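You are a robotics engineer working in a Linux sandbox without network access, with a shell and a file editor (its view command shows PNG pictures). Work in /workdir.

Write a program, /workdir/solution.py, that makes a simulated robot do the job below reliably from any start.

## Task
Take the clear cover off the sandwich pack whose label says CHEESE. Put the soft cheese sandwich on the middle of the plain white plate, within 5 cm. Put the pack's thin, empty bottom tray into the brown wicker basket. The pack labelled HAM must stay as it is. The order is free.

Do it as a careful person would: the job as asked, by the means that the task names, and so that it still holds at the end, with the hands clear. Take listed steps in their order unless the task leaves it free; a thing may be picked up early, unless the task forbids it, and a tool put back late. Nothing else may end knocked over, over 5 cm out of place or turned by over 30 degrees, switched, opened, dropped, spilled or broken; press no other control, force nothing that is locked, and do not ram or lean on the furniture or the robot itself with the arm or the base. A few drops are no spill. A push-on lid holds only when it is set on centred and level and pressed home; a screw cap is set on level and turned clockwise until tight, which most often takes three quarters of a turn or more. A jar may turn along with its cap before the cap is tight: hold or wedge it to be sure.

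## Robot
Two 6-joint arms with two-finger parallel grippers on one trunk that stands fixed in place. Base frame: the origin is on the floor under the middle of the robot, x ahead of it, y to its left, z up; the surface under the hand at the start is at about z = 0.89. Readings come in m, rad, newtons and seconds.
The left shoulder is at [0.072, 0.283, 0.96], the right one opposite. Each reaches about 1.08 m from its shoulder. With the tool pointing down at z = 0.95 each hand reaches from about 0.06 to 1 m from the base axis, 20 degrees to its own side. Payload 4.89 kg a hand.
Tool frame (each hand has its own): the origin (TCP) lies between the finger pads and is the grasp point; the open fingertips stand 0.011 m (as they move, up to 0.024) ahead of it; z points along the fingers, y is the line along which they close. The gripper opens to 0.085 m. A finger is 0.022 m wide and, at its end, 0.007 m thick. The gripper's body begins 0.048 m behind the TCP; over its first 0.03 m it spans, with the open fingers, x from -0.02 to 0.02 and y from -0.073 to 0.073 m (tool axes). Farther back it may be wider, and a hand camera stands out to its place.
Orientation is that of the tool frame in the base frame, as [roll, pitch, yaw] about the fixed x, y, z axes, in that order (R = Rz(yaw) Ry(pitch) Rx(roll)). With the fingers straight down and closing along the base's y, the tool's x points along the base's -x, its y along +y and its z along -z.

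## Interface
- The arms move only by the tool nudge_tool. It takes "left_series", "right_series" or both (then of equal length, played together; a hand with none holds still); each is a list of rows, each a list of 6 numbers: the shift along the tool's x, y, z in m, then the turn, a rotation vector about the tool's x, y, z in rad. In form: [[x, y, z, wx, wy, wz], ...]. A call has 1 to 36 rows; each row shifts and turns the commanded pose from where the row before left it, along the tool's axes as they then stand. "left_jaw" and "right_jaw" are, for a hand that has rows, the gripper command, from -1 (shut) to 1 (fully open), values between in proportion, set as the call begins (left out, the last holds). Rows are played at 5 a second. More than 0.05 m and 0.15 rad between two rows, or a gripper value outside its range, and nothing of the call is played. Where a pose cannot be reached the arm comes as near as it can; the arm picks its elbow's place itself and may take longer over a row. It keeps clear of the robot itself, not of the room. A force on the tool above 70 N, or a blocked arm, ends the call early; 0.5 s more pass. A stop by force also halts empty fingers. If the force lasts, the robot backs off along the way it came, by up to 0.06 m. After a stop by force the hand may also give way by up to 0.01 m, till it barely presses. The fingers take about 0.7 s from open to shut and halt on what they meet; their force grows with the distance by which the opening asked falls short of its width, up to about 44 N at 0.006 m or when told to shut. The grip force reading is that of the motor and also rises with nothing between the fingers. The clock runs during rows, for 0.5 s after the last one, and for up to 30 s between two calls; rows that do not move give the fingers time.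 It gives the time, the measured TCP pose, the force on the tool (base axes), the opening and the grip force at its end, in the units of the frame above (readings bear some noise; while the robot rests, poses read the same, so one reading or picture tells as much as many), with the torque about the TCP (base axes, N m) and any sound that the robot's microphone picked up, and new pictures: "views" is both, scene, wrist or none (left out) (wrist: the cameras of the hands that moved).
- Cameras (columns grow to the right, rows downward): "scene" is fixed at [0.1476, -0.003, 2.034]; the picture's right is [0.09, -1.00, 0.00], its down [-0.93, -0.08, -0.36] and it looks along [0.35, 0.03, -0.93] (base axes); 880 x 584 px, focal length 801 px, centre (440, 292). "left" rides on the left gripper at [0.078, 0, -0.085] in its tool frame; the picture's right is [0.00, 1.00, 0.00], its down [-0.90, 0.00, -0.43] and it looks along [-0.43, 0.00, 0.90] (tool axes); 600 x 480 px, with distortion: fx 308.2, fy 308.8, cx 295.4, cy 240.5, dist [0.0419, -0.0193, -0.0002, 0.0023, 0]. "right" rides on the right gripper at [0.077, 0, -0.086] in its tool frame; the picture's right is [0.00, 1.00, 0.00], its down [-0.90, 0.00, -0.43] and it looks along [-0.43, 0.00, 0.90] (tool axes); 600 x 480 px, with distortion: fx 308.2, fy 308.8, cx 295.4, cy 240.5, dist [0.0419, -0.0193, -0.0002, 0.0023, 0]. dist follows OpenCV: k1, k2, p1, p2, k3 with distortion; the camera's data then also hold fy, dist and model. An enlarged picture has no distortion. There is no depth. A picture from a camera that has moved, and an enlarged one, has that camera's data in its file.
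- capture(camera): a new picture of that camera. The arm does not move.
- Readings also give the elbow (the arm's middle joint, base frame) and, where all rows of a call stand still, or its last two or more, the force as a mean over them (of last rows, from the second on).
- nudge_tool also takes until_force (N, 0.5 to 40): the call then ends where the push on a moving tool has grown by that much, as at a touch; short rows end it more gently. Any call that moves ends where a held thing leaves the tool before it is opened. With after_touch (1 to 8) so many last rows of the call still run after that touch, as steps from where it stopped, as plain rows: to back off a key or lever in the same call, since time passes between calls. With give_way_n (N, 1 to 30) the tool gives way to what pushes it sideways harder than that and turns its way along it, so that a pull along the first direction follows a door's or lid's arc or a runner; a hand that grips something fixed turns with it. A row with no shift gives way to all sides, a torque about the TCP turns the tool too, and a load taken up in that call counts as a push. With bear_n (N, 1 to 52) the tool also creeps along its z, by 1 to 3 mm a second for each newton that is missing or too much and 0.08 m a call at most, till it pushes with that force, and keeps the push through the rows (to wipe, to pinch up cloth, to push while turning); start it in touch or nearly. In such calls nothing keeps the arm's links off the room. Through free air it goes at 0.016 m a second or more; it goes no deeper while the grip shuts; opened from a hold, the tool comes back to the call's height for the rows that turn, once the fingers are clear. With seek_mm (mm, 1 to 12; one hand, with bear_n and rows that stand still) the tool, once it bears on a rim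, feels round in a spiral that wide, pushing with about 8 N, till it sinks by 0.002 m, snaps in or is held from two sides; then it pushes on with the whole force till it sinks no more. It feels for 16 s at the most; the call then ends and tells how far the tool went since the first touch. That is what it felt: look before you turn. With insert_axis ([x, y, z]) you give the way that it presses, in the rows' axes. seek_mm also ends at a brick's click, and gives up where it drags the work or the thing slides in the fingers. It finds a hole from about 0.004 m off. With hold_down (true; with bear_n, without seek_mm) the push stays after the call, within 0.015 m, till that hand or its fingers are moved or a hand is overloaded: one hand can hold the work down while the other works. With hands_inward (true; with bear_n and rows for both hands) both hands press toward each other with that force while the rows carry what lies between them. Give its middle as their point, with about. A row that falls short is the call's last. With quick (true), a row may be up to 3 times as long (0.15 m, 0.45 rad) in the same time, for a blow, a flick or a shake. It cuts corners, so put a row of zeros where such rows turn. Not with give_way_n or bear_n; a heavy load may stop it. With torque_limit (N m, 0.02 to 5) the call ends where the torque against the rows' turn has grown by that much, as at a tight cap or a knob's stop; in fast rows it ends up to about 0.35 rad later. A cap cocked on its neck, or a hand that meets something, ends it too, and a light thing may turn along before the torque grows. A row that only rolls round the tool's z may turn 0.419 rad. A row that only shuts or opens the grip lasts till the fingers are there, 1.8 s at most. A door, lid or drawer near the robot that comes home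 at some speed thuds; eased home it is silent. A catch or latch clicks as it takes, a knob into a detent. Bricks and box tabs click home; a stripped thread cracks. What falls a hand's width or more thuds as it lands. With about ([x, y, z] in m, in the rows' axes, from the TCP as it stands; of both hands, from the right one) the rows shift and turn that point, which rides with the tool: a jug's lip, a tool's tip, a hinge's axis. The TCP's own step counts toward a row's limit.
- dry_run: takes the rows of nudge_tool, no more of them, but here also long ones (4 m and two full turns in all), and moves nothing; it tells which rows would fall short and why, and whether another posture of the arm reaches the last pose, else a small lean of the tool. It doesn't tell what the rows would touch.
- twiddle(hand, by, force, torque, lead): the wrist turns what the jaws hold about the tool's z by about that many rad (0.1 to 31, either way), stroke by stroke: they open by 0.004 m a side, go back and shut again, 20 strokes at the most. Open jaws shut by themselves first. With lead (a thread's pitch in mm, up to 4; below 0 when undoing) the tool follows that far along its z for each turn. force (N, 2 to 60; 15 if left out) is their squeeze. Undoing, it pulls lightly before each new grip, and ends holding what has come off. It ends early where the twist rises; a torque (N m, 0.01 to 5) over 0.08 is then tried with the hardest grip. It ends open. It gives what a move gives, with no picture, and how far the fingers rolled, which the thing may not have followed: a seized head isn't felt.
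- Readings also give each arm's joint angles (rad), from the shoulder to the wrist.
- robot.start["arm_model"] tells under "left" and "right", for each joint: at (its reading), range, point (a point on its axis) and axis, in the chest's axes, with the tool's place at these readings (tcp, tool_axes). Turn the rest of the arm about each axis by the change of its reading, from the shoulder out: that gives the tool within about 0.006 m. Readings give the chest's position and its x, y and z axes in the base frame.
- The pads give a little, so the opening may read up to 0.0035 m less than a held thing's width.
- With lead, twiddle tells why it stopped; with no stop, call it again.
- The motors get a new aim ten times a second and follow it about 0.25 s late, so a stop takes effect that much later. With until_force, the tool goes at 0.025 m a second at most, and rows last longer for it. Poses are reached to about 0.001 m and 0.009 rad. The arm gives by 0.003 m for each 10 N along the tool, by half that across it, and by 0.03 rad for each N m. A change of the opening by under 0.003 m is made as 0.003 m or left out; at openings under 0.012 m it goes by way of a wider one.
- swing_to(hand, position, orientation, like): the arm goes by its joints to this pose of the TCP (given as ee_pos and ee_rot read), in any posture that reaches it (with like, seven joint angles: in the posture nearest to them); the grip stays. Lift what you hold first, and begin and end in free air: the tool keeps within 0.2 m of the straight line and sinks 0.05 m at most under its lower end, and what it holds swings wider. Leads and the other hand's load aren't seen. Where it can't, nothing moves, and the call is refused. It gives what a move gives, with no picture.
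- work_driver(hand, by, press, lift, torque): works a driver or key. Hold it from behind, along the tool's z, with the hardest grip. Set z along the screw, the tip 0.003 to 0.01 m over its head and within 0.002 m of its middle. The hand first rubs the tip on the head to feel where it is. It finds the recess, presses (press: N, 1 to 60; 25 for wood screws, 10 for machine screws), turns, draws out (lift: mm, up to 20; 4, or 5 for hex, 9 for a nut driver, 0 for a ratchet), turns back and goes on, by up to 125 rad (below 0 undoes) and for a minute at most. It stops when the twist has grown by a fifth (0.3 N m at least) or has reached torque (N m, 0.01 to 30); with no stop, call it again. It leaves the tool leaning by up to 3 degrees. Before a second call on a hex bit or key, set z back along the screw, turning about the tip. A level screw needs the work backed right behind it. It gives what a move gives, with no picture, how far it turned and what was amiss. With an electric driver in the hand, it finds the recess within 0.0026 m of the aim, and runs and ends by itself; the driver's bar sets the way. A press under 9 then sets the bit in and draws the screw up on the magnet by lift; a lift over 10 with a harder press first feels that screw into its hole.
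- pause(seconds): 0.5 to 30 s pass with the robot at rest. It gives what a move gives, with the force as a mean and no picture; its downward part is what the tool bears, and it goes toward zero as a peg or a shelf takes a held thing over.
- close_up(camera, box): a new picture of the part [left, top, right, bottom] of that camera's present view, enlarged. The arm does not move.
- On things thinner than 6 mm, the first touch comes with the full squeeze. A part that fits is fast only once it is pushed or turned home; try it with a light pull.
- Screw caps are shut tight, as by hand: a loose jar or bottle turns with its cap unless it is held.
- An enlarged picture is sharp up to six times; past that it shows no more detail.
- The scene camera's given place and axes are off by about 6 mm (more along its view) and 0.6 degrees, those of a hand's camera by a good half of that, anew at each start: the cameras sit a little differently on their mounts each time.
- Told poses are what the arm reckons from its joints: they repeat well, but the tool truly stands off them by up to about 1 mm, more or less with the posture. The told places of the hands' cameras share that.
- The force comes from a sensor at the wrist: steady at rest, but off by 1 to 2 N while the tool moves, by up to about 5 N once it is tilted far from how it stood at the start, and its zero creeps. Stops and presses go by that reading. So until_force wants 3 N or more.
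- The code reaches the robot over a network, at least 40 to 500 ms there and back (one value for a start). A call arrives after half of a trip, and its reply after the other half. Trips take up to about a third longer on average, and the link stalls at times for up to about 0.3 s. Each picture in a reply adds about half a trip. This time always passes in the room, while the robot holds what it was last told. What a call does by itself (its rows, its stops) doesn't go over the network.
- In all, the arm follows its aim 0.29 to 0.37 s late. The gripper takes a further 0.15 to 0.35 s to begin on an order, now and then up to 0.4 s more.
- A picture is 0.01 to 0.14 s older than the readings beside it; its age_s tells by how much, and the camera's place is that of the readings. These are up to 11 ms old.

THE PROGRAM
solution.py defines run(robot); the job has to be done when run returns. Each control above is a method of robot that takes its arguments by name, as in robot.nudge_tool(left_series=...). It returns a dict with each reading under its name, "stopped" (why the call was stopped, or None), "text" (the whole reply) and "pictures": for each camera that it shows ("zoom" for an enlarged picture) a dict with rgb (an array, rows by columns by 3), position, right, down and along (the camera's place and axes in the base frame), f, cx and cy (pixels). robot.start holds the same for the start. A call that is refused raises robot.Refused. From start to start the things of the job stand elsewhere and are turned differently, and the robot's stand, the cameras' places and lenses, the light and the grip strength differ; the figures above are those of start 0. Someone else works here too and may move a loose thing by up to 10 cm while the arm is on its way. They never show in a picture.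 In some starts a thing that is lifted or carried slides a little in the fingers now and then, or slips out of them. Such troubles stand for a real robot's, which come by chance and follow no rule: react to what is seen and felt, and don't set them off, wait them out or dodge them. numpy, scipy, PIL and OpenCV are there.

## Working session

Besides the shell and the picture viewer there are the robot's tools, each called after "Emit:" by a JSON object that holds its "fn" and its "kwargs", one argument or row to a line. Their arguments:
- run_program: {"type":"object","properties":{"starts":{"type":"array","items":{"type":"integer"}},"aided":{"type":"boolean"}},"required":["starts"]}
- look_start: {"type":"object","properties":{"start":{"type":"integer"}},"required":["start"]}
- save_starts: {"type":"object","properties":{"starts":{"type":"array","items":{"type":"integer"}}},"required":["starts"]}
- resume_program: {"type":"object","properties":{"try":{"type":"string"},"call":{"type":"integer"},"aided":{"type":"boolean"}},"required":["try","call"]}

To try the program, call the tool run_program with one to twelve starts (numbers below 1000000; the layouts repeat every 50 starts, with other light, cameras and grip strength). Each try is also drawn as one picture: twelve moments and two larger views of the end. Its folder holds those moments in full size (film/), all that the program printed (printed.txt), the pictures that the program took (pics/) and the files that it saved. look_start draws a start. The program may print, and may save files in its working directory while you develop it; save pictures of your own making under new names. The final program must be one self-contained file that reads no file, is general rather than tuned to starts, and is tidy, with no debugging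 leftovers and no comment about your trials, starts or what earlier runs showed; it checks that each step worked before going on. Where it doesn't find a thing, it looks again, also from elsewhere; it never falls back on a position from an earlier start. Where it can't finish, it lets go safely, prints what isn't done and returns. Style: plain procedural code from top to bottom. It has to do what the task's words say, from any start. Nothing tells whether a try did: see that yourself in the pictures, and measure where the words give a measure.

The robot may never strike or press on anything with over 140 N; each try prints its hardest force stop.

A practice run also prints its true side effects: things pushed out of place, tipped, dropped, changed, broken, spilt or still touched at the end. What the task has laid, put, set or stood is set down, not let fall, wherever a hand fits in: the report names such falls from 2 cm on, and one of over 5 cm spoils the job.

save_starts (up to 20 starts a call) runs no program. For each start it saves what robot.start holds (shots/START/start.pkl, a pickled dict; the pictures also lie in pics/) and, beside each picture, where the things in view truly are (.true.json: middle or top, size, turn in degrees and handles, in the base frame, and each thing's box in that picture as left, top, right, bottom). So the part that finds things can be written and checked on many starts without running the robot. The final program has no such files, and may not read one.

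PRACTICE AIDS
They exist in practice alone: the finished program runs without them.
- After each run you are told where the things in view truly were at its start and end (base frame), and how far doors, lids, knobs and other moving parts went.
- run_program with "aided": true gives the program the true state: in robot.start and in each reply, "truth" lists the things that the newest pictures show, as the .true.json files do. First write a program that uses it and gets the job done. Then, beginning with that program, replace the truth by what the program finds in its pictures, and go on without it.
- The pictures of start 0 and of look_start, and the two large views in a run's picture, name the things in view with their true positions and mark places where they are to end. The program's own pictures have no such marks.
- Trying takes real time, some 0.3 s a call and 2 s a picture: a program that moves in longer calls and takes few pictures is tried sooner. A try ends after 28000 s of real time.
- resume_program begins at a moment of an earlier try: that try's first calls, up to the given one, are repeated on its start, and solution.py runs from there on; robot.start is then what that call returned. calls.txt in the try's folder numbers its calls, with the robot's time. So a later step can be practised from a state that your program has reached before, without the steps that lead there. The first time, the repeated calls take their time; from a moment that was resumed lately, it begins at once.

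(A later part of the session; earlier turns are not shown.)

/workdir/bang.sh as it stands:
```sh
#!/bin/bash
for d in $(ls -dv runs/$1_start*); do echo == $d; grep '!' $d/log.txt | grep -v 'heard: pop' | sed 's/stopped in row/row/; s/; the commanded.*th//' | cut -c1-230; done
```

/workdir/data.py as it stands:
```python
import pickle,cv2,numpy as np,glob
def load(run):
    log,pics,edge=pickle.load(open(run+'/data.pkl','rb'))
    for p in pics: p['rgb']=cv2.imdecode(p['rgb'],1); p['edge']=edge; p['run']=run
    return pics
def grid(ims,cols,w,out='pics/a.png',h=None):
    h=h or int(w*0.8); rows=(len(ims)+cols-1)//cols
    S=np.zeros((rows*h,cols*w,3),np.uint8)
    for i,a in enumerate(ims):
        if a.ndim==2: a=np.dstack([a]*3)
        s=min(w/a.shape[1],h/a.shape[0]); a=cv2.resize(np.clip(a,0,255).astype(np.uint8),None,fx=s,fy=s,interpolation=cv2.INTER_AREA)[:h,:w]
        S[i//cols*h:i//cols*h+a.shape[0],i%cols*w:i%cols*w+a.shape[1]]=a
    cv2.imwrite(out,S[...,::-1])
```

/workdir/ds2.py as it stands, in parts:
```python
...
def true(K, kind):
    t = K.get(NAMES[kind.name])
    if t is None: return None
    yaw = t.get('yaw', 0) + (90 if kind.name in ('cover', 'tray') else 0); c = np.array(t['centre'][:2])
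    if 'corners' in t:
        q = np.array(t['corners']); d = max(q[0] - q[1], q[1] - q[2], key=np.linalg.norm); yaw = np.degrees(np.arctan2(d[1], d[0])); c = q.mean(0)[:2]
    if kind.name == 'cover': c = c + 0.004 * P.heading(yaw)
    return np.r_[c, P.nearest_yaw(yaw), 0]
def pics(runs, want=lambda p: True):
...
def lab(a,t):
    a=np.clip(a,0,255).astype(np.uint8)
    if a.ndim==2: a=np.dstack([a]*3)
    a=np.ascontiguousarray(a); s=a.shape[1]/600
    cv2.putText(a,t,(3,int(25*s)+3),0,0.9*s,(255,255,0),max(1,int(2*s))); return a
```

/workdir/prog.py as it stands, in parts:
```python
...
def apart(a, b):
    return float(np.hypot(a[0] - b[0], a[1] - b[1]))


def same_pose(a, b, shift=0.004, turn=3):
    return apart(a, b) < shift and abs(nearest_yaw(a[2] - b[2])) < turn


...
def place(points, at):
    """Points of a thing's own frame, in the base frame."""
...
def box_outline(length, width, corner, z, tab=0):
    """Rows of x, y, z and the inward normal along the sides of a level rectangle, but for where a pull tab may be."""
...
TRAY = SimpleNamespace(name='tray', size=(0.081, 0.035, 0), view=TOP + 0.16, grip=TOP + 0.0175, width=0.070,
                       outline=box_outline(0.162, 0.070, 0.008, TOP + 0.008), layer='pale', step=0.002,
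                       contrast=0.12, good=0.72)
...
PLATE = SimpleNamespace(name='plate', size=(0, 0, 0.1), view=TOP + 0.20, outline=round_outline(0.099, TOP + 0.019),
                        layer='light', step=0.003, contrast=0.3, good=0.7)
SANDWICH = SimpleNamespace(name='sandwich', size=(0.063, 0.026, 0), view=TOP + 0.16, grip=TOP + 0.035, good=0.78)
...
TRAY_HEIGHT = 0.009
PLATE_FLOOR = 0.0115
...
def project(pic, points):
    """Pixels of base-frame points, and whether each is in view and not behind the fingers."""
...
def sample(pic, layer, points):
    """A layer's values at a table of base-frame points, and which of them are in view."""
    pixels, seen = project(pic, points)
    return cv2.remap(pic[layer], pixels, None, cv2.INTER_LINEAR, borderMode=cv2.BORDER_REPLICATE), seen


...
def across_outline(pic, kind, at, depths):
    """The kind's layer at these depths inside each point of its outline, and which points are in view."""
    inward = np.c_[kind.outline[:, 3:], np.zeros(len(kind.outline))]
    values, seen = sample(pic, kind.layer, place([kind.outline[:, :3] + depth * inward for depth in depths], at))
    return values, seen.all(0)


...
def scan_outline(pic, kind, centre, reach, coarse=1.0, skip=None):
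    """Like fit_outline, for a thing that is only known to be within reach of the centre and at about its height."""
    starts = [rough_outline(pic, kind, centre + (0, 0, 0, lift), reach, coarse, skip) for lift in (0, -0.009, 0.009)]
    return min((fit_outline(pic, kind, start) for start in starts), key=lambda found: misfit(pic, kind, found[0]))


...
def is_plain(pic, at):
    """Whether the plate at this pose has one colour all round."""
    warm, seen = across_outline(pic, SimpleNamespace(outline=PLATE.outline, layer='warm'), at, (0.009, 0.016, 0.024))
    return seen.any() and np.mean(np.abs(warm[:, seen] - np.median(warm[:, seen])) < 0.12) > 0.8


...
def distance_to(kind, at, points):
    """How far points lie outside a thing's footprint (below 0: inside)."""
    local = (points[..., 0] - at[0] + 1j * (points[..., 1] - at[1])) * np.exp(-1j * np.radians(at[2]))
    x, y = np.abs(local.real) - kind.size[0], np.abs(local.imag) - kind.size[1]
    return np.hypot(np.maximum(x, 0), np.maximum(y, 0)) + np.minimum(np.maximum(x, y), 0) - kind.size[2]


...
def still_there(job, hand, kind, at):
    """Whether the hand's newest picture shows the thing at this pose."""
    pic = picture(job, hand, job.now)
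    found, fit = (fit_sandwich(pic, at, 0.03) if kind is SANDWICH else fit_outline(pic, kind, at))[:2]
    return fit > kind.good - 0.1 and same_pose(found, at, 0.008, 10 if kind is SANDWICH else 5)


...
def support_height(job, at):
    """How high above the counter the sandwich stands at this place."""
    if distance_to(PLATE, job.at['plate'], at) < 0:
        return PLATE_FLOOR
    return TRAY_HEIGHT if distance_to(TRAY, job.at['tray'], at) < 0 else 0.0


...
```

```bash
cd /workdir && ./bang.sh 044 | sed 's/L \[[^]]*\] [^ ]* [^ ]* R \[[^]]*\] [^ ]* [^ ]*//' | awk '{k=$3 $4 $5 $6; if (k!=p) print; p=k}' | cut -c1-220
```

```text
 26   60.7 ! DROP bring_pack_to_edge 0.198 [ 0.5409 -0.0487  0.3632  0.96  ] [('cheese sandwich', [0.524, -0.05, 0.915], None, None), ('sandwich pack cover', [0.522, -0.049, 0.939], -89.0, 0)]
 53  115.9 ! DROP take_cover_off 0.609 [ 0.513  -0.0485  0.4421  1.024 ] [('cheese sandwich', [0.382, -0.05, 0.915], None, None), ('sandwich pack cover', [0.519, -0.082, 0.944], -84.0, 28)]
 77  166.2 ! DROP put_sandwich_on_plate 0.011 [0.4172 0.1704 0.7699 0.961 ] [('cheese sandwich', [0.431, 0.203, 0.929], None, None), ('side plate', [0.449, 0.275, 0.9], 121.0, 0)]
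 82  174.2 ! close_in plate None 
== runs/044_start3
 25   68.4 ! DROP bring_pack_to_edge 0.421 [ 0.5452 -0.0503  0.0392  0.96  ] [('cheese sandwich', [0.524, -0.05, 0.915], None, None), ('sandwich pack cover', [0.521, -0.05, 0.939], -90.0, 0)]
 52  127.7 ! DROP take_cover_off 0.309 [ 0.467  -0.0513 -0.0188  1.024 ] [('cheese sandwich', [0.434, -0.053, 0.915], None, None), ('sandwich pack cover', [0.472, -0.078, 0.961], -101.0, 34)]
 58  137.8 ! close_in cover None 
 89  215.2 ! bring_pack_to_edge  None 
== runs/044_start5
 26   71.7 ! DROP bring_pack_to_edge 0.482 [ 0.5881 -0.0994  0.2788  0.96  ] [('cheese sandwich', [0.583, -0.099, 0.915], None, None), ('sandwich pack cover', [0.58, -0.099, 0.939], -90.0, 0)]
 53  132.0 ! DROP take_cover_off 0.477 [ 0.5732 -0.0973  0.7687  1.024 ] [('cheese sandwich', [0.484, -0.1, 0.915], None, None), ('sandwich pack cover', [0.581, -0.092, 0.962], -85.0, 24)]
 59  143.0 ! close_in cover None 
 79  196.8 ! grasp cover False 
 91  223.6 ! bring_pack_to_edge  None 
== runs/044_start9
 27   71.1 ! DROP bring_pack_to_edge 0.509 [ 0.5295 -0.1505  0.1528  0.96  ] [('cheese sandwich', [0.511, -0.151, 0.915], None, None), ('sandwich pack cover', [0.508, -0.15, 0.939], -90.0, 0)]
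 54  127.8 ! DROP take_cover_off 0.165 [ 0.4316 -0.1513  0.3019  1.0159] [('cheese sandwich', [0.432, -0.152, 0.915], None, None), ('sandwich pack cover', [0.461, -0.151, 0.951], -90.0, 12)]
 87  224.4 ! grasp cover False 
== runs/044_start12
 25   62.8 ! DROP bring_pack_to_edge 0.124 [ 0.5551 -0.1496 -0.1309  0.96  ] [('cheese sandwich', [0.544, -0.15, 0.915], None, None), ('sandwich pack cover', [0.541, -0.149, 0.939], -90.0, 0)]
 52  118.4 ! DROP take_cover_off 0.096 [ 0.3826 -0.1491  0.3051  0.9931] [('cheese sandwich', [0.383, -0.15, 0.915], None, None), ('sandwich pack cover', [0.387, -0.152, 0.939], -93.0, 0)]
 96  225.2 ! DROP put_sandwich_on_plate -0.013 [ 0.4448  0.0037 -2.2129  0.961 ] [('cheese sandwich', [0.463, 0.035, 0.924], None, None), ('side plate', [0.486, 0.082, 0.9], -166.0, 0)]
101  233.4 ! close_in plate None 
== runs/044_start14
 26   59.5 ! DROP bring_pack_to_edge 0.666 [ 0.499  -0.1002 -0.0487  0.96  ] [('cheese sandwich', [0.527, -0.1, 0.915], None, None), ('sandwich pack cover', [0.522, -0.101, 0.939], -91.0, 0)]
 53  109.6 ! DROP take_cover_off 0.286 [ 0.461  -0.1     0.2176  1.024 ] [('cheese sandwich', [0.436, -0.098, 0.915], None, None), ('sandwich pack cover', [0.469, -0.079, 0.959], -82.0, 28)]
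 70  143.9 ! lower  False 
 70  143.9 ! grasp cover False 
 74  149.7 ! lower  False 
 74  149.7 ! grasp cover False 
119  241.0 ! DROP put_sandwich_on_plate 0.017 [ 0.517   0.2798 -0.5321  0.961 ] [('cheese sandwich', [0.526, 0.315, 0.93], None, None)]
124  248.2 ! close_in plate None 
== runs/044_start15
 26   65.9 ! DROP bring_pack_to_edge 0.742 [ 0.485  -0.1002  0.0497  0.96  ] [('cheese sandwich', [0.505, -0.099, 0.915], None, None), ('sandwich pack cover', [0.502, -0.1, 0.939], -90.0, 0)]
 53  117.5 ! DROP take_cover_off 0.086 [ 0.4322 -0.1     0.903   0.9899] [('cheese sandwich', [0.432, -0.098, 0.915], None, None), ('sandwich pack cover', [0.432, -0.096, 0.939], -90.0, 0)]
 71  166.0 ! set_jaws<unsnap<take_cover_off   heard: snap
 97  219.4 ! DROP put_sandwich_on_plate 0.027 [0.6329 0.0613 0.9284 0.961 ] [('cheese sandwich', [0.666, 0.071, 0.93], None, None), ('side plate', [0.755, 0.093, 0.9], -106.0, 0)]
106  237.0 ! still_there sandwich False fit 0.92 off [8.1656 2.3124 0.3181 0.    ]
106  237.0 ! grasp sandwich False 
== runs/044_start16
 26   72.2 ! DROP bring_pack_to_edge 0.404 [ 0.5494 -0.0502 -0.18    0.96  ] [('cheese sandwich', [0.545, -0.051, 0.915], None, None), ('sandwich pack cover', [0.542, -0.05, 0.939], -91.0, 0)]
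 53  134.3 ! DROP take_cover_off 0.253 [ 0.4501 -0.0491  0.0777  1.024 ] [('cheese sandwich', [0.432, -0.048, 0.915], None, None), ('sandwich pack cover', [0.469, -0.046, 0.953], -88.0, 16)]
 59  145.5 ! close_in cover None 
 84  213.1 ! grasp cover False 
 87  219.3 ! close_in cover None 
 93  234.6 ! grasp cover False 
100  249.9 ! close_in cover None 
107  267.1 ! grasp cover False 
110  273.6 ! close_in cover None 
118  293.4 ! grasp cover False 
121  299.8 ! close_in cover None 
140  345.3 ! grasp cover False 
143  351.6 ! close_in cover None 
150  369.5 ! grasp cover False 
150  369.5 ! bring_pack_to_edge  None 
== runs/044_start17
  9   23.0 ! MOVED wicker basket [0.645, -0.317, 0.939] 30.0 [0.585, -0.313, 0.939] 30.0
 26   61.3 ! DROP bring_pack_to_edge 0.475 [ 0.5411 -0.0879  0.0451  0.96  ] [('cheese sandwich', [0.537, -0.089, 0.915], None, None), ('sandwich pack cover', [0.534, -0.089, 0.939], -90.0, 0)]
 53  114.5 ! DROP take_cover_off 0.033 [ 0.4327 -0.101   0.6047  0.9736] [('cheese sandwich', [0.43, -0.102, 0.915], None, None), ('sandwich pack cover', [0.429, -0.1, 0.94], -91.0, 0)]
 96  216.9 ! DROP put_sandwich_on_plate -0.002 [0.6535 0.0903 0.8078 0.961 ] [('cheese sandwich', [0.687, 0.097, 0.926], None, None), ('side plate', [0.748, 0.112, 0.9], 138.0, 0)]
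104  230.0 ! still_there sandwich False fit 0.87 off [12.3908  0.4537  0.1507  0.    ]
104  230.0 ! grasp sandwich False 
108  238.3 ! still_there sandwich False fit 0.87 off [12.6558  0.3675  0.0257  0.    ]
108  238.3 ! grasp sandwich False 
112  246.6 ! still_there sandwich False fit 0.87 off [13.2779 -0.3132  0.9232  0.    ]
112  246.6 ! grasp sandwich False 
116  254.6 ! still_there sandwich False fit 0.87 off [13.1837  0.3523  0.2879  0.    ]
116  254.6 ! grasp sandwich False 
120  262.9 ! still_there sandwich False fit 0.87 off [13.5218  0.4979  0.6937  0.    ]
120  262.9 ! grasp sandwich False 
124  271.3 ! still_there sandwich False fit 0.87 off [10.5789  0.4412  1.9715  0.    ]
124  271.3 ! grasp sandwich False 
== runs/044_start21
 27   75.8 ! DROP bring_pack_to_edge 0.318 [ 0.617  -0.0998  0.0173  0.96  ] [('cheese sandwich', [0.59, -0.099, 0.915], None, None), ('sandwich pack cover', [0.587, -0.099, 0.939], -90.0, 0)]
 54  137.9 ! DROP take_cover_off 0.502 [ 0.5831 -0.099  -0.0329  1.024 ] [('cheese sandwich', [0.482, -0.098, 0.915], None, None), ('sandwich pack cover', [0.627, -0.106, 0.938], -86.0, 5)]
 75  189.3 ! DROP put_sandwich_on_plate 0.035 [ 0.5838  0.0915 -0.0309  0.961 ] [('cheese sandwich', [0.599, 0.116, 0.929], None, None), ('side plate', [0.677, 0.187, 0.9], -71.0, 0)]
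 83  206.3 ! still_there sandwich False fit 0.80 off [13.4468  4.185  -3.1869  0.    ]
 83  206.3 ! grasp sandwich False 
 87  216.7 ! still_there sandwich False fit 0.79 off [14.4908  3.0311 -5.2802  0.    ]
 87  216.7 ! grasp sandwich False 
 91  226.7 ! still_there sandwich False fit 0.79 off [13.9362  2.7697 -4.6716  0.    ]
 91  226.7 ! grasp sandwich False 
 95  237.2 ! still_there sandwich False fit 0.80 off [13.4163  2.4244 -2.6112  0.    ]
 95  237.2 ! grasp sandwich False 
 99  247.3 ! still_there sandwich False fit 0.79 off [13.4602  3.4342 -3.1045  0.    ]
 99  247.3 ! grasp sandwich False 
103  257.7 ! still_there sandwich False fit 0.78 off [13.9943  4.27   -7.5659  0.    ]
103  257.7 ! grasp sandwich False 
```

```bash
cd /workdir && cat > t15.py <<'EOF'
from ds2 import *
import sys,re
from PIL import Image
run, who, k = sys.argv[1], sys.argv[2], int(sys.argv[3])
ims=[]
for d in sorted(glob.glob('runs/%s_start*'%run), key=lambda d:int(d.split('start')[1])):
    ns=[int(l.split()[0]) for l in open(d+'/log.txt') if 'DROP '+who in l]
    if not ns: continue
    Q=[q for q in pics([d[5:]], lambda p: p['n']>ns[0] and p['cam']=='left')]
    if len(Q)>k: ims.append(lab(Q[k]['rgb'], '%s n%d'%(d[9:],Q[k]['n'])))
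while len(ims)%3: ims.append(ims[0]*0)
Image.fromarray(np.vstack([np.hstack(ims[i:i+3]) for i in range(0,len(ims),3)])).save('pics/%s.png'%sys.argv[4])
EOF
python t15.py 044 take_cover_off 0 a;  python t15.py 044 put_sandwich 0 b
```

```text
(no output)
```

View /workdir/pics/a.png

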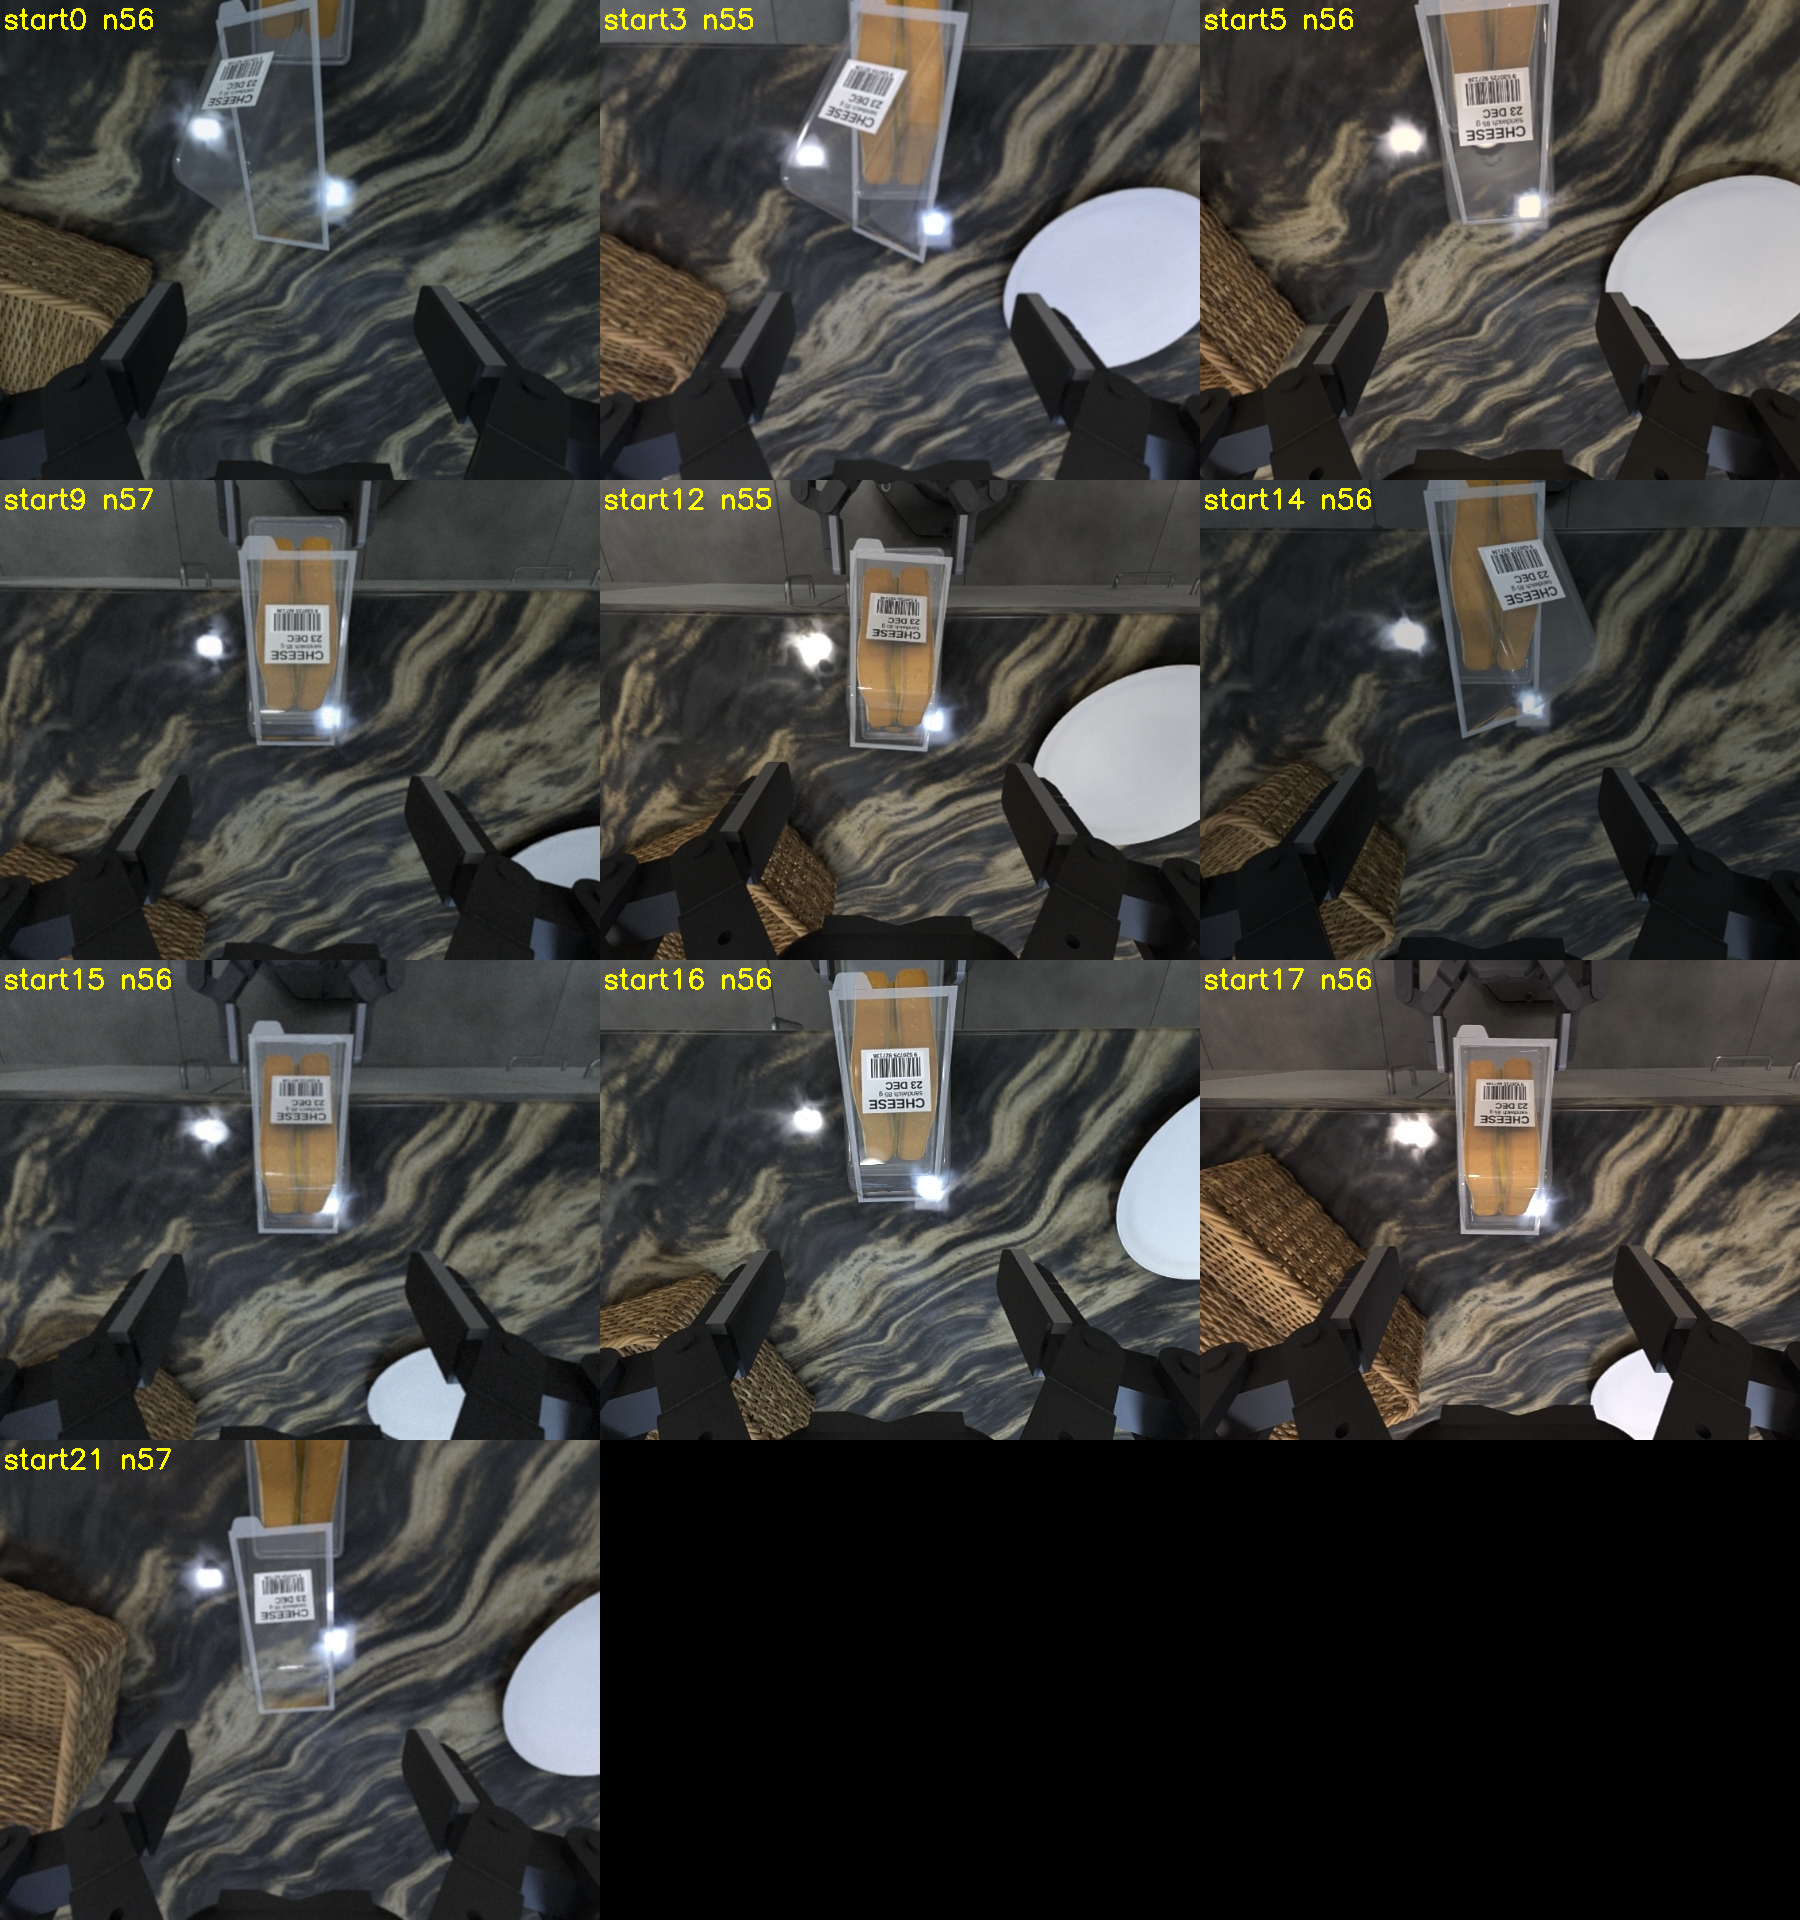

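View /workdir/pics/b.png

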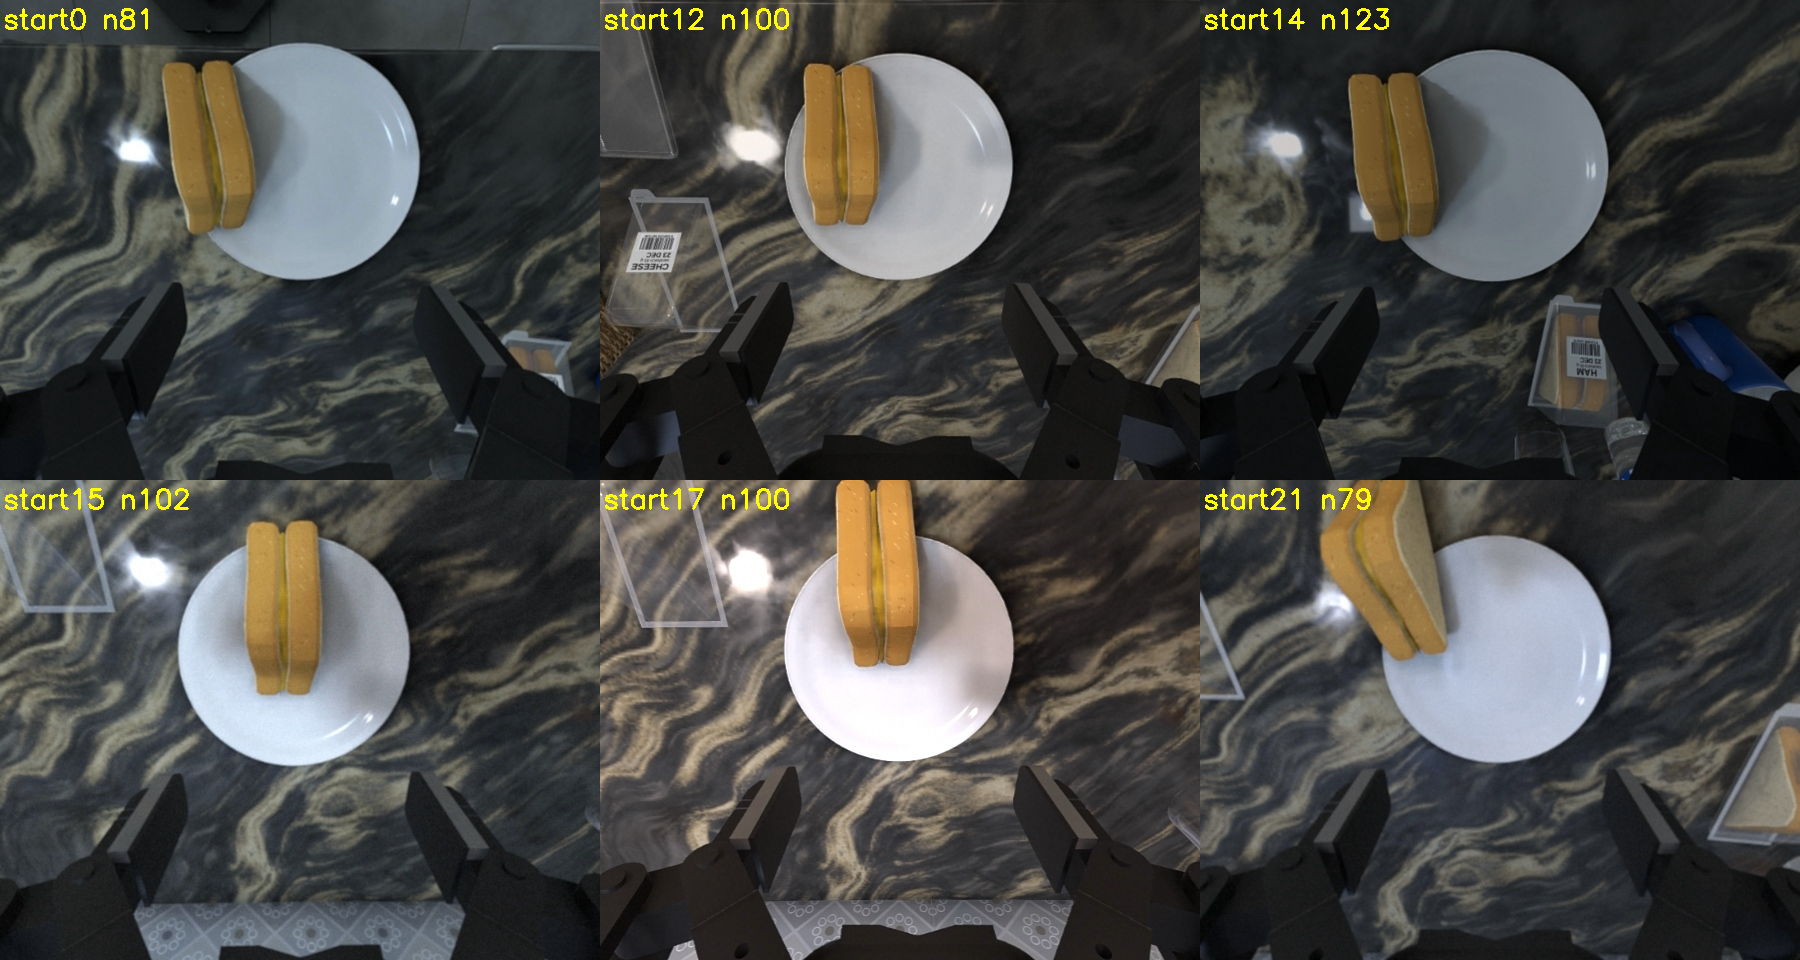

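```bash
cd /workdir && cat > t16.py <<'EOF'
from ds2 import *
def share(pic, at):
    warm, seen = P.across_outline(pic, SimpleNamespace(outline=P.PLATE.outline, layer='warm'), at, (0.009, 0.016, 0.024))
    return np.mean(np.abs(warm[:, seen] - np.median(warm[:, seen])) < 0.12)
for q in pics(['044_*'], lambda p: p['cam']=='left' and 'put_sandwich_on_plate/locate' in p['tag'] and 'side plate' in p['K']):
    T=true(q['K'],P.PLATE)
    if P.apart(q['position']+(0.078,0,0),T)>0.03: continue
    at,fit,seen=P.scan_outline(q,P.PLATE,T,0.14)
    s=share(q,at)
    if s<0.97: print(q['run'],q['n'],'err',(at-T)[[0,1,3]]*1000,round(fit,2),round(seen,2),round(s,2))
print('dotted')
out=[]
for q in pics(['038_*','042_*'], lambda p: 'spotted plate' in p['K'] and p['n']<25):
    T=np.r_[q['K']['spotted plate']['centre'][:2],0,0]
    if P.project(q,P.place(P.PLATE.outline[:,:3],T))[1].mean()<0.4: continue
    at,fit,seen=P.scan_outline(q,P.PLATE,T,0.03)
    out.append((fit,share(q,at)))
out=np.array(out); print(len(out),np.percentile(out,[0,50,90,100],axis=0))
print('false plates')
out=[]
for q in pics(['042_*'], lambda p: p['n']%3==0):
    if 'side plate' not in q['K']: continue
    c=np.r_[q['position'][:2]+(0.08,0),0,0]
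    at,fit,seen=P.scan_outline(q,P.PLATE,c,0.14)
    if P.apart(at,true(q['K'],P.PLATE))>0.02 and seen>0.35: out.append((fit,share(q,at)))
out=np.array(out); print(len(out),out[np.argsort(-out[:,0])[:8]])
EOF
python t16.py
```

```text
044_start0 81 err [ 0.8217 -0.0721 -0.467 ] 0.73 1.0 0.75
044_start0 82 err [-0.1972 -2.3139  4.2983] 0.72 1.0 0.74
044_start12 100 err [-1.1443 -1.7845  0.288 ] 0.93 1.0 0.78
044_start12 101 err [-1.2711 -1.4631  0.9058] 0.93 1.0 0.79
044_start12 105 err [-0.801  -1.8164  0.0205] 0.93 1.0 0.77
044_start12 106 err [-1.3445 -1.4422  0.9977] 0.94 1.0 0.79
044_start12 109 err [-0.9521 -1.6175  0.3651] 0.93 1.0 0.78
044_start12 110 err [-1.7135 -1.6497  0.9481] 0.94 1.0 0.79
044_start14 123 err [ 0.9769  1.641  -0.752 ] 0.75 1.0 0.75
044_start14 124 err [0.353  0.9924 0.0756] 0.74 1.0 0.75
044_start15 102 err [-0.6741  0.2735  0.0973] 0.92 1.0 0.88
044_start15 103 err [-0.6252  0.9173 -0.2173] 0.9 0.9 0.87
044_start15 107 err [-0.74    0.1972  0.1471] 0.92 1.0 0.88
044_start17 100 err [-0.8058  0.8585  0.1854] 0.91 1.0 0.84
044_start17 105 err [-0.8138  1.0227 -0.0142] 0.91 1.0 0.84
044_start17 109 err [-1.0811  1.0931 -0.0234] 0.9 1.0 0.83
044_start17 113 err [-1.0388  1.0977  0.1451] 0.9 1.0 0.83
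044_start17 117 err [-0.9117  1.0393 -0.0317] 0.91 1.0 0.83
044_start17 121 err [-0.9102  0.9487  0.2117] 0.9 1.0 0.84
044_start21 79 err [ 1.0784  0.1245 -0.2386] 0.84 1.0 0.84
044_start21 84 err [1.0779 0.4599 0.213 ] 0.84 1.0 0.84
044_start21 88 err [ 1.3229  0.1662 -0.3141] 0.84 1.0 0.84
044_start21 92 err [1.0886 0.0913 0.0983] 0.84 1.0 0.84
044_start21 96 err [ 0.8184  0.3987 -0.234 ] 0.84 1.0 0.84
044_start21 100 err [ 1.279   0.2693 -0.1412] 0.84 1.0 0.84
dottedTraceback (most recent call last):
  File "/workdir/t16.py", line 18, in <module>
    out=np.array(out); print(len(out),np.percentile(out,[0,50,90,100],axis=0))
                                      ~~~~~~~~~~~~~^^^^^^^^^^^^^^^^^^^^^^^^^^
    return _quantile_unchecked(
        a, q, axis, out, overwrite_input, method, keepdims, weights)
    return _ureduce(a,
                    func=_quantile_ureduce_func,
    ...<5 lines>...
                    overwrite_input=overwrite_input,
                    method=method)
    r = func(a, **kwargs)
    result = _quantile(arr,
                       quantiles=q,
    ...<2 lines>...
                       out=out,
                       weights=wgt)
    slices_having_nans = np.isnan(arr[-1, ...])
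                                  ~~~^^^^^^^^^
IndexError: index -1 is out of bounds for axis 0 with size 0
```

```bash
cd /workdir && python - <<'EOF'
s=open('t16.py').read()
i=s.index("for q in pics(['044_*']"); j=s.index("print('dotted')")
s=s[:i]+s[j:]
s=s.replace("lambda p: 'spotted plate' in p['K'] and p['n']<25","lambda p: p['cam']!='left' and (p['n']<25 or 'basket' in p['tag']) and 'sandwich pack' in p['K']")
s=s.replace("    T=np.r_[q['K']['spotted plate']['centre'][:2],0,0]","    H.setdefault(q['run'], np.array(q['K']['sandwich pack']['centre'][:2]))\n    T=np.r_[H[q['run']]+(-0.07,-0.70),0,0]").replace("print('dotted')","print('dotted'); H={}")
open('t16.py','w').write(s)
EOF
python t16.py
```

```text
dotted
7 [[0.327  0.5611]
 [0.3574 0.5778]
 [0.4267 0.6437]
 [0.4985 0.6581]]
false plates
65 [[0.5672 0.0988]
 [0.5567 0.1944]
 [0.4525 0.5769]
 [0.4379 1.    ]
 [0.4372 0.9688]
 [0.4241 0.7333]
 [0.3863 0.5621]
 [0.3808 0.5736]]
```

```bash
cd /workdir && python - <<'EOF'
s = open('prog.py').read()
def rep(a, b):
    global s
    assert s.count(a) == 1, (s.count(a), a)
    s = s.replace(a, b)
rep("contrast=0.3, good=0.7)", "contrast=0.3, good=0.62)")
rep('''    """Whether the plate at this pose has one colour all round."""''', '''    """Whether the plate at this pose has one colour all round, but for what the sandwich may hide."""''')
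rep("< 0.12) > 0.8", "< 0.12) > 0.69")
rep('''    return fit > kind.good - 0.1 and same_pose(found, at, 0.008, 10 if kind is SANDWICH else 5)''',
'''    slack = 2 if kind is SANDWICH else 1
    return fit > kind.good - 0.1 and same_pose(found, at, 0.008 * slack, 5 * slack)''')
rep('''    """How high above the counter the sandwich stands at this place."""
    if distance_to(PLATE, job.at['plate'], at) < 0:
        return PLATE_FLOOR
    return TRAY_HEIGHT if distance_to(TRAY, job.at['tray'], at) < 0 else 0.0
''', '''    """How high above the counter the sandwich stands, or has to be gripped, at this place."""
    if distance_to(TRAY, job.at['tray'], at) < 0:
        return TRAY_HEIGHT
    return PLATE_FLOOR if distance_to(PLATE, job.at['plate'], at) < 0.06 else 0.0
''')
open('prog.py', 'w').write(s)
EOF
cat > t17.py <<'EOF'
from ds2 import *
import sys,time
from PIL import Image
from scipy.optimize import differential_evolution
from scipy.spatial.transform import Rotation
TOP=P.TOP
FL=P.box_outline(0.163,0.071,0.0,0.0)[:,:3]
def flange(p):
    pts=FL@Rotation.from_euler('xyz',p[2:5].T,degrees=True).as_matrix().transpose(0,2,1)
    return pts+np.c_[p[:2].T,TOP+p[5]-pts[...,2].min(1)][:,None]
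def askew(pic,near,seed):
    band=np.minimum(cv2.morphologyEx(pic['pale'],cv2.MORPH_TOPHAT,np.ones((13,13))),CAP)/CAP
    pic=dict(pic,band=(cv2.GaussianBlur(band,(0,0),1.5)+cv2.GaussianBlur(band,(0,0),5))/2)
    def cost(p):
        v,seen=P.sample(pic,'band',flange(p)); return -np.where(seen,v,0.3).mean(1)
    b=[(near[0]-0.02,near[0]+0.18),(near[1]-0.06,near[1]+0.06),(-45,45),(-10,35),(-25,25),(0,0.012)]
    r=differential_evolution(cost,b,popsize=POP,maxiter=IT,tol=0,vectorized=True,updating='deferred',polish=False,seed=seed,strategy=ST,recombination=0.9,mutation=(0.3,0.8))
    return r.x,-r.fun,pic
CAP=0.5;POP=60;IT=250;ST='rand1bin'
ims=[]
for d in sorted(glob.glob('runs/%s_start*'%sys.argv[1]), key=lambda d:int(d.split('start')[1])):
    ns=[int(l.split()[0]) for l in open(d+'/log.txt') if 'DROP take' in l]
    Q=[q for q in pics([d[5:]], lambda p: ns[0]<p['n']<ns[0]+8 and p['cam']=='left')]
    q=Q[min(1,len(Q)-1)]
    near=np.array(q['K']['cheese sandwich']['centre'])
    a=q['rgb'].copy()
    for seed in range(3):
        t=time.time(); x,f,pp=askew(q,near,seed); print(d[9:],q['n'],x,round(f,2),round(time.time()-t,1),[q['K']['sandwich pack cover'].get(k) for k in('centre','yaw','tilt')] if seed==0 else '')
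        for u,v in P.project(q,flange(x[:,None]))[0][0]: cv2.circle(a,(int(u),int(v)),1,[(255,0,0),(0,255,0),(0,255,255)][seed],-1)
    ims.append(np.vstack([a[:300,120:480],lab(pp['band'][:300,120:480]*255,d[9:])]))
Image.fromarray(np.vstack([np.hstack(ims[i:i+5]) for i in range(0,len(ims),5)])).save('pics/a.png')
EOF
python t17.py 044
```

```text
start0 57 [ 0.5203 -0.0641 27.3283  0.0007  5.9656  0.    ] 0.62 1.6 [[0.519, -0.082, 0.944], -84.0, 28]
start0 57 [ 0.5203 -0.064  27.348   0.0042  6.0092  0.    ] 0.62 1.2 
start0 57 [ 0.5203 -0.064  27.3532  0.0114  6.0086  0.    ] 0.62 1.4 
start3 56 [ 0.472  -0.0551 31.7916 11.4471 -4.3402  0.    ] 0.61 1.4 [[0.472, -0.078, 0.961], -101.0, 34]
start3 56 [ 0.472  -0.0551 31.7309 11.4619 -4.3322  0.    ] 0.61 1.4 
start3 56 [ 0.472  -0.0551 31.8028 11.4603 -4.3401  0.    ] 0.61 1.7 
start5 57 [ 0.5686 -0.0945  0.0057 23.806   5.2681  0.    ] 0.61 1.7 [[0.581, -0.092, 0.962], -85.0, 24]
start5 57 [ 0.5686 -0.0946 -0.0021 23.7661  5.2613  0.    ] 0.61 1.7 
start5 57 [ 0.5686 -0.0945  0.0395 23.8186  5.2849  0.    ] 0.61 1.6 
start9 58 [ 0.4582 -0.1519  0.0045 12.5929 -0.2693  0.    ] 0.61 1.1 [[0.461, -0.151, 0.951], -90.0, 12]
start9 58 [ 0.4581 -0.1519  0.0138 12.7564 -0.2775  0.    ] 0.61 1.5 
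start9 58 [ 0.4582 -0.1519  0.0059 12.5886 -0.267   0.    ] 0.61 1.6 
start12 56 [ 0.3907 -0.1534 -0.3947  1.3121 -3.2637  0.0047] 0.65 1.4 [[0.387, -0.152, 0.939], -93.0, 0]
start12 56 [ 0.3908 -0.1534 -0.1456  1.3202 -3.229   0.0048] 0.65 1.7 
start12 56 [ 0.3908 -0.1534 -0.3619  1.3446 -3.2768  0.0047] 0.65 1.7 
start14 57 [  0.4692  -0.096  -25.8674  11.6785   3.2871   0.    ] 0.65 1.7 [[0.469, -0.079, 0.959], -82.0, 28]
start14 57 [  0.4692  -0.0959 -25.7995  11.6476   3.312    0.    ] 0.65 1.5 
start14 57 [  0.4691  -0.096  -25.8985  11.7214   3.2892   0.    ] 0.65 1.4 
start15 57 [ 0.4365 -0.0954 -1.1596  1.3742  0.1443  0.0029] 0.63 1.5 [[0.432, -0.096, 0.939], -90.0, 0]
start15 57 [ 0.4365 -0.0954 -1.1428  1.3705  0.1454  0.0029] 0.63 1.3 
start15 57 [ 0.4365 -0.0954 -1.1656  1.3793  0.1458  0.0029] 0.63 1.6 
start16 57 [ 0.4623 -0.0471  0.0012 15.8785  1.6836  0.    ] 0.63 1.6 [[0.469, -0.046, 0.953], -88.0, 16]
start16 57 [ 0.4623 -0.0471 -0.0011 15.916   1.718   0.    ] 0.63 1.7 
start16 57 [ 0.4623 -0.0471 -0.0014 15.8799  1.688   0.    ] 0.63 1.6 
start17 56 [ 0.4336 -0.0996  0.4556  1.3368 -0.6306  0.0054] 0.64 1.0 [[0.429, -0.1, 0.94], -91.0, 0]
start17 56 [ 0.4336 -0.0996  0.5387  1.3762 -0.6129  0.0054] 0.64 1.4 
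start17 56 [ 0.4336 -0.0995  0.5456  1.3353 -0.5751  0.0053] 0.64 1.5 
start21 58 [ 0.6291 -0.1059 -0.002   5.6341  3.7948  0.    ] 0.61 1.5 [[0.627, -0.106, 0.938], -86.0, 5]
start21 58 [  0.5412  -0.1076 -13.9526  29.1478   0.785    0.    ] 0.45 1.7 
start21 58 [ 0.6291 -0.1058 -0.0021  5.6374  3.8582  0.    ] 0.61 1.6 
```

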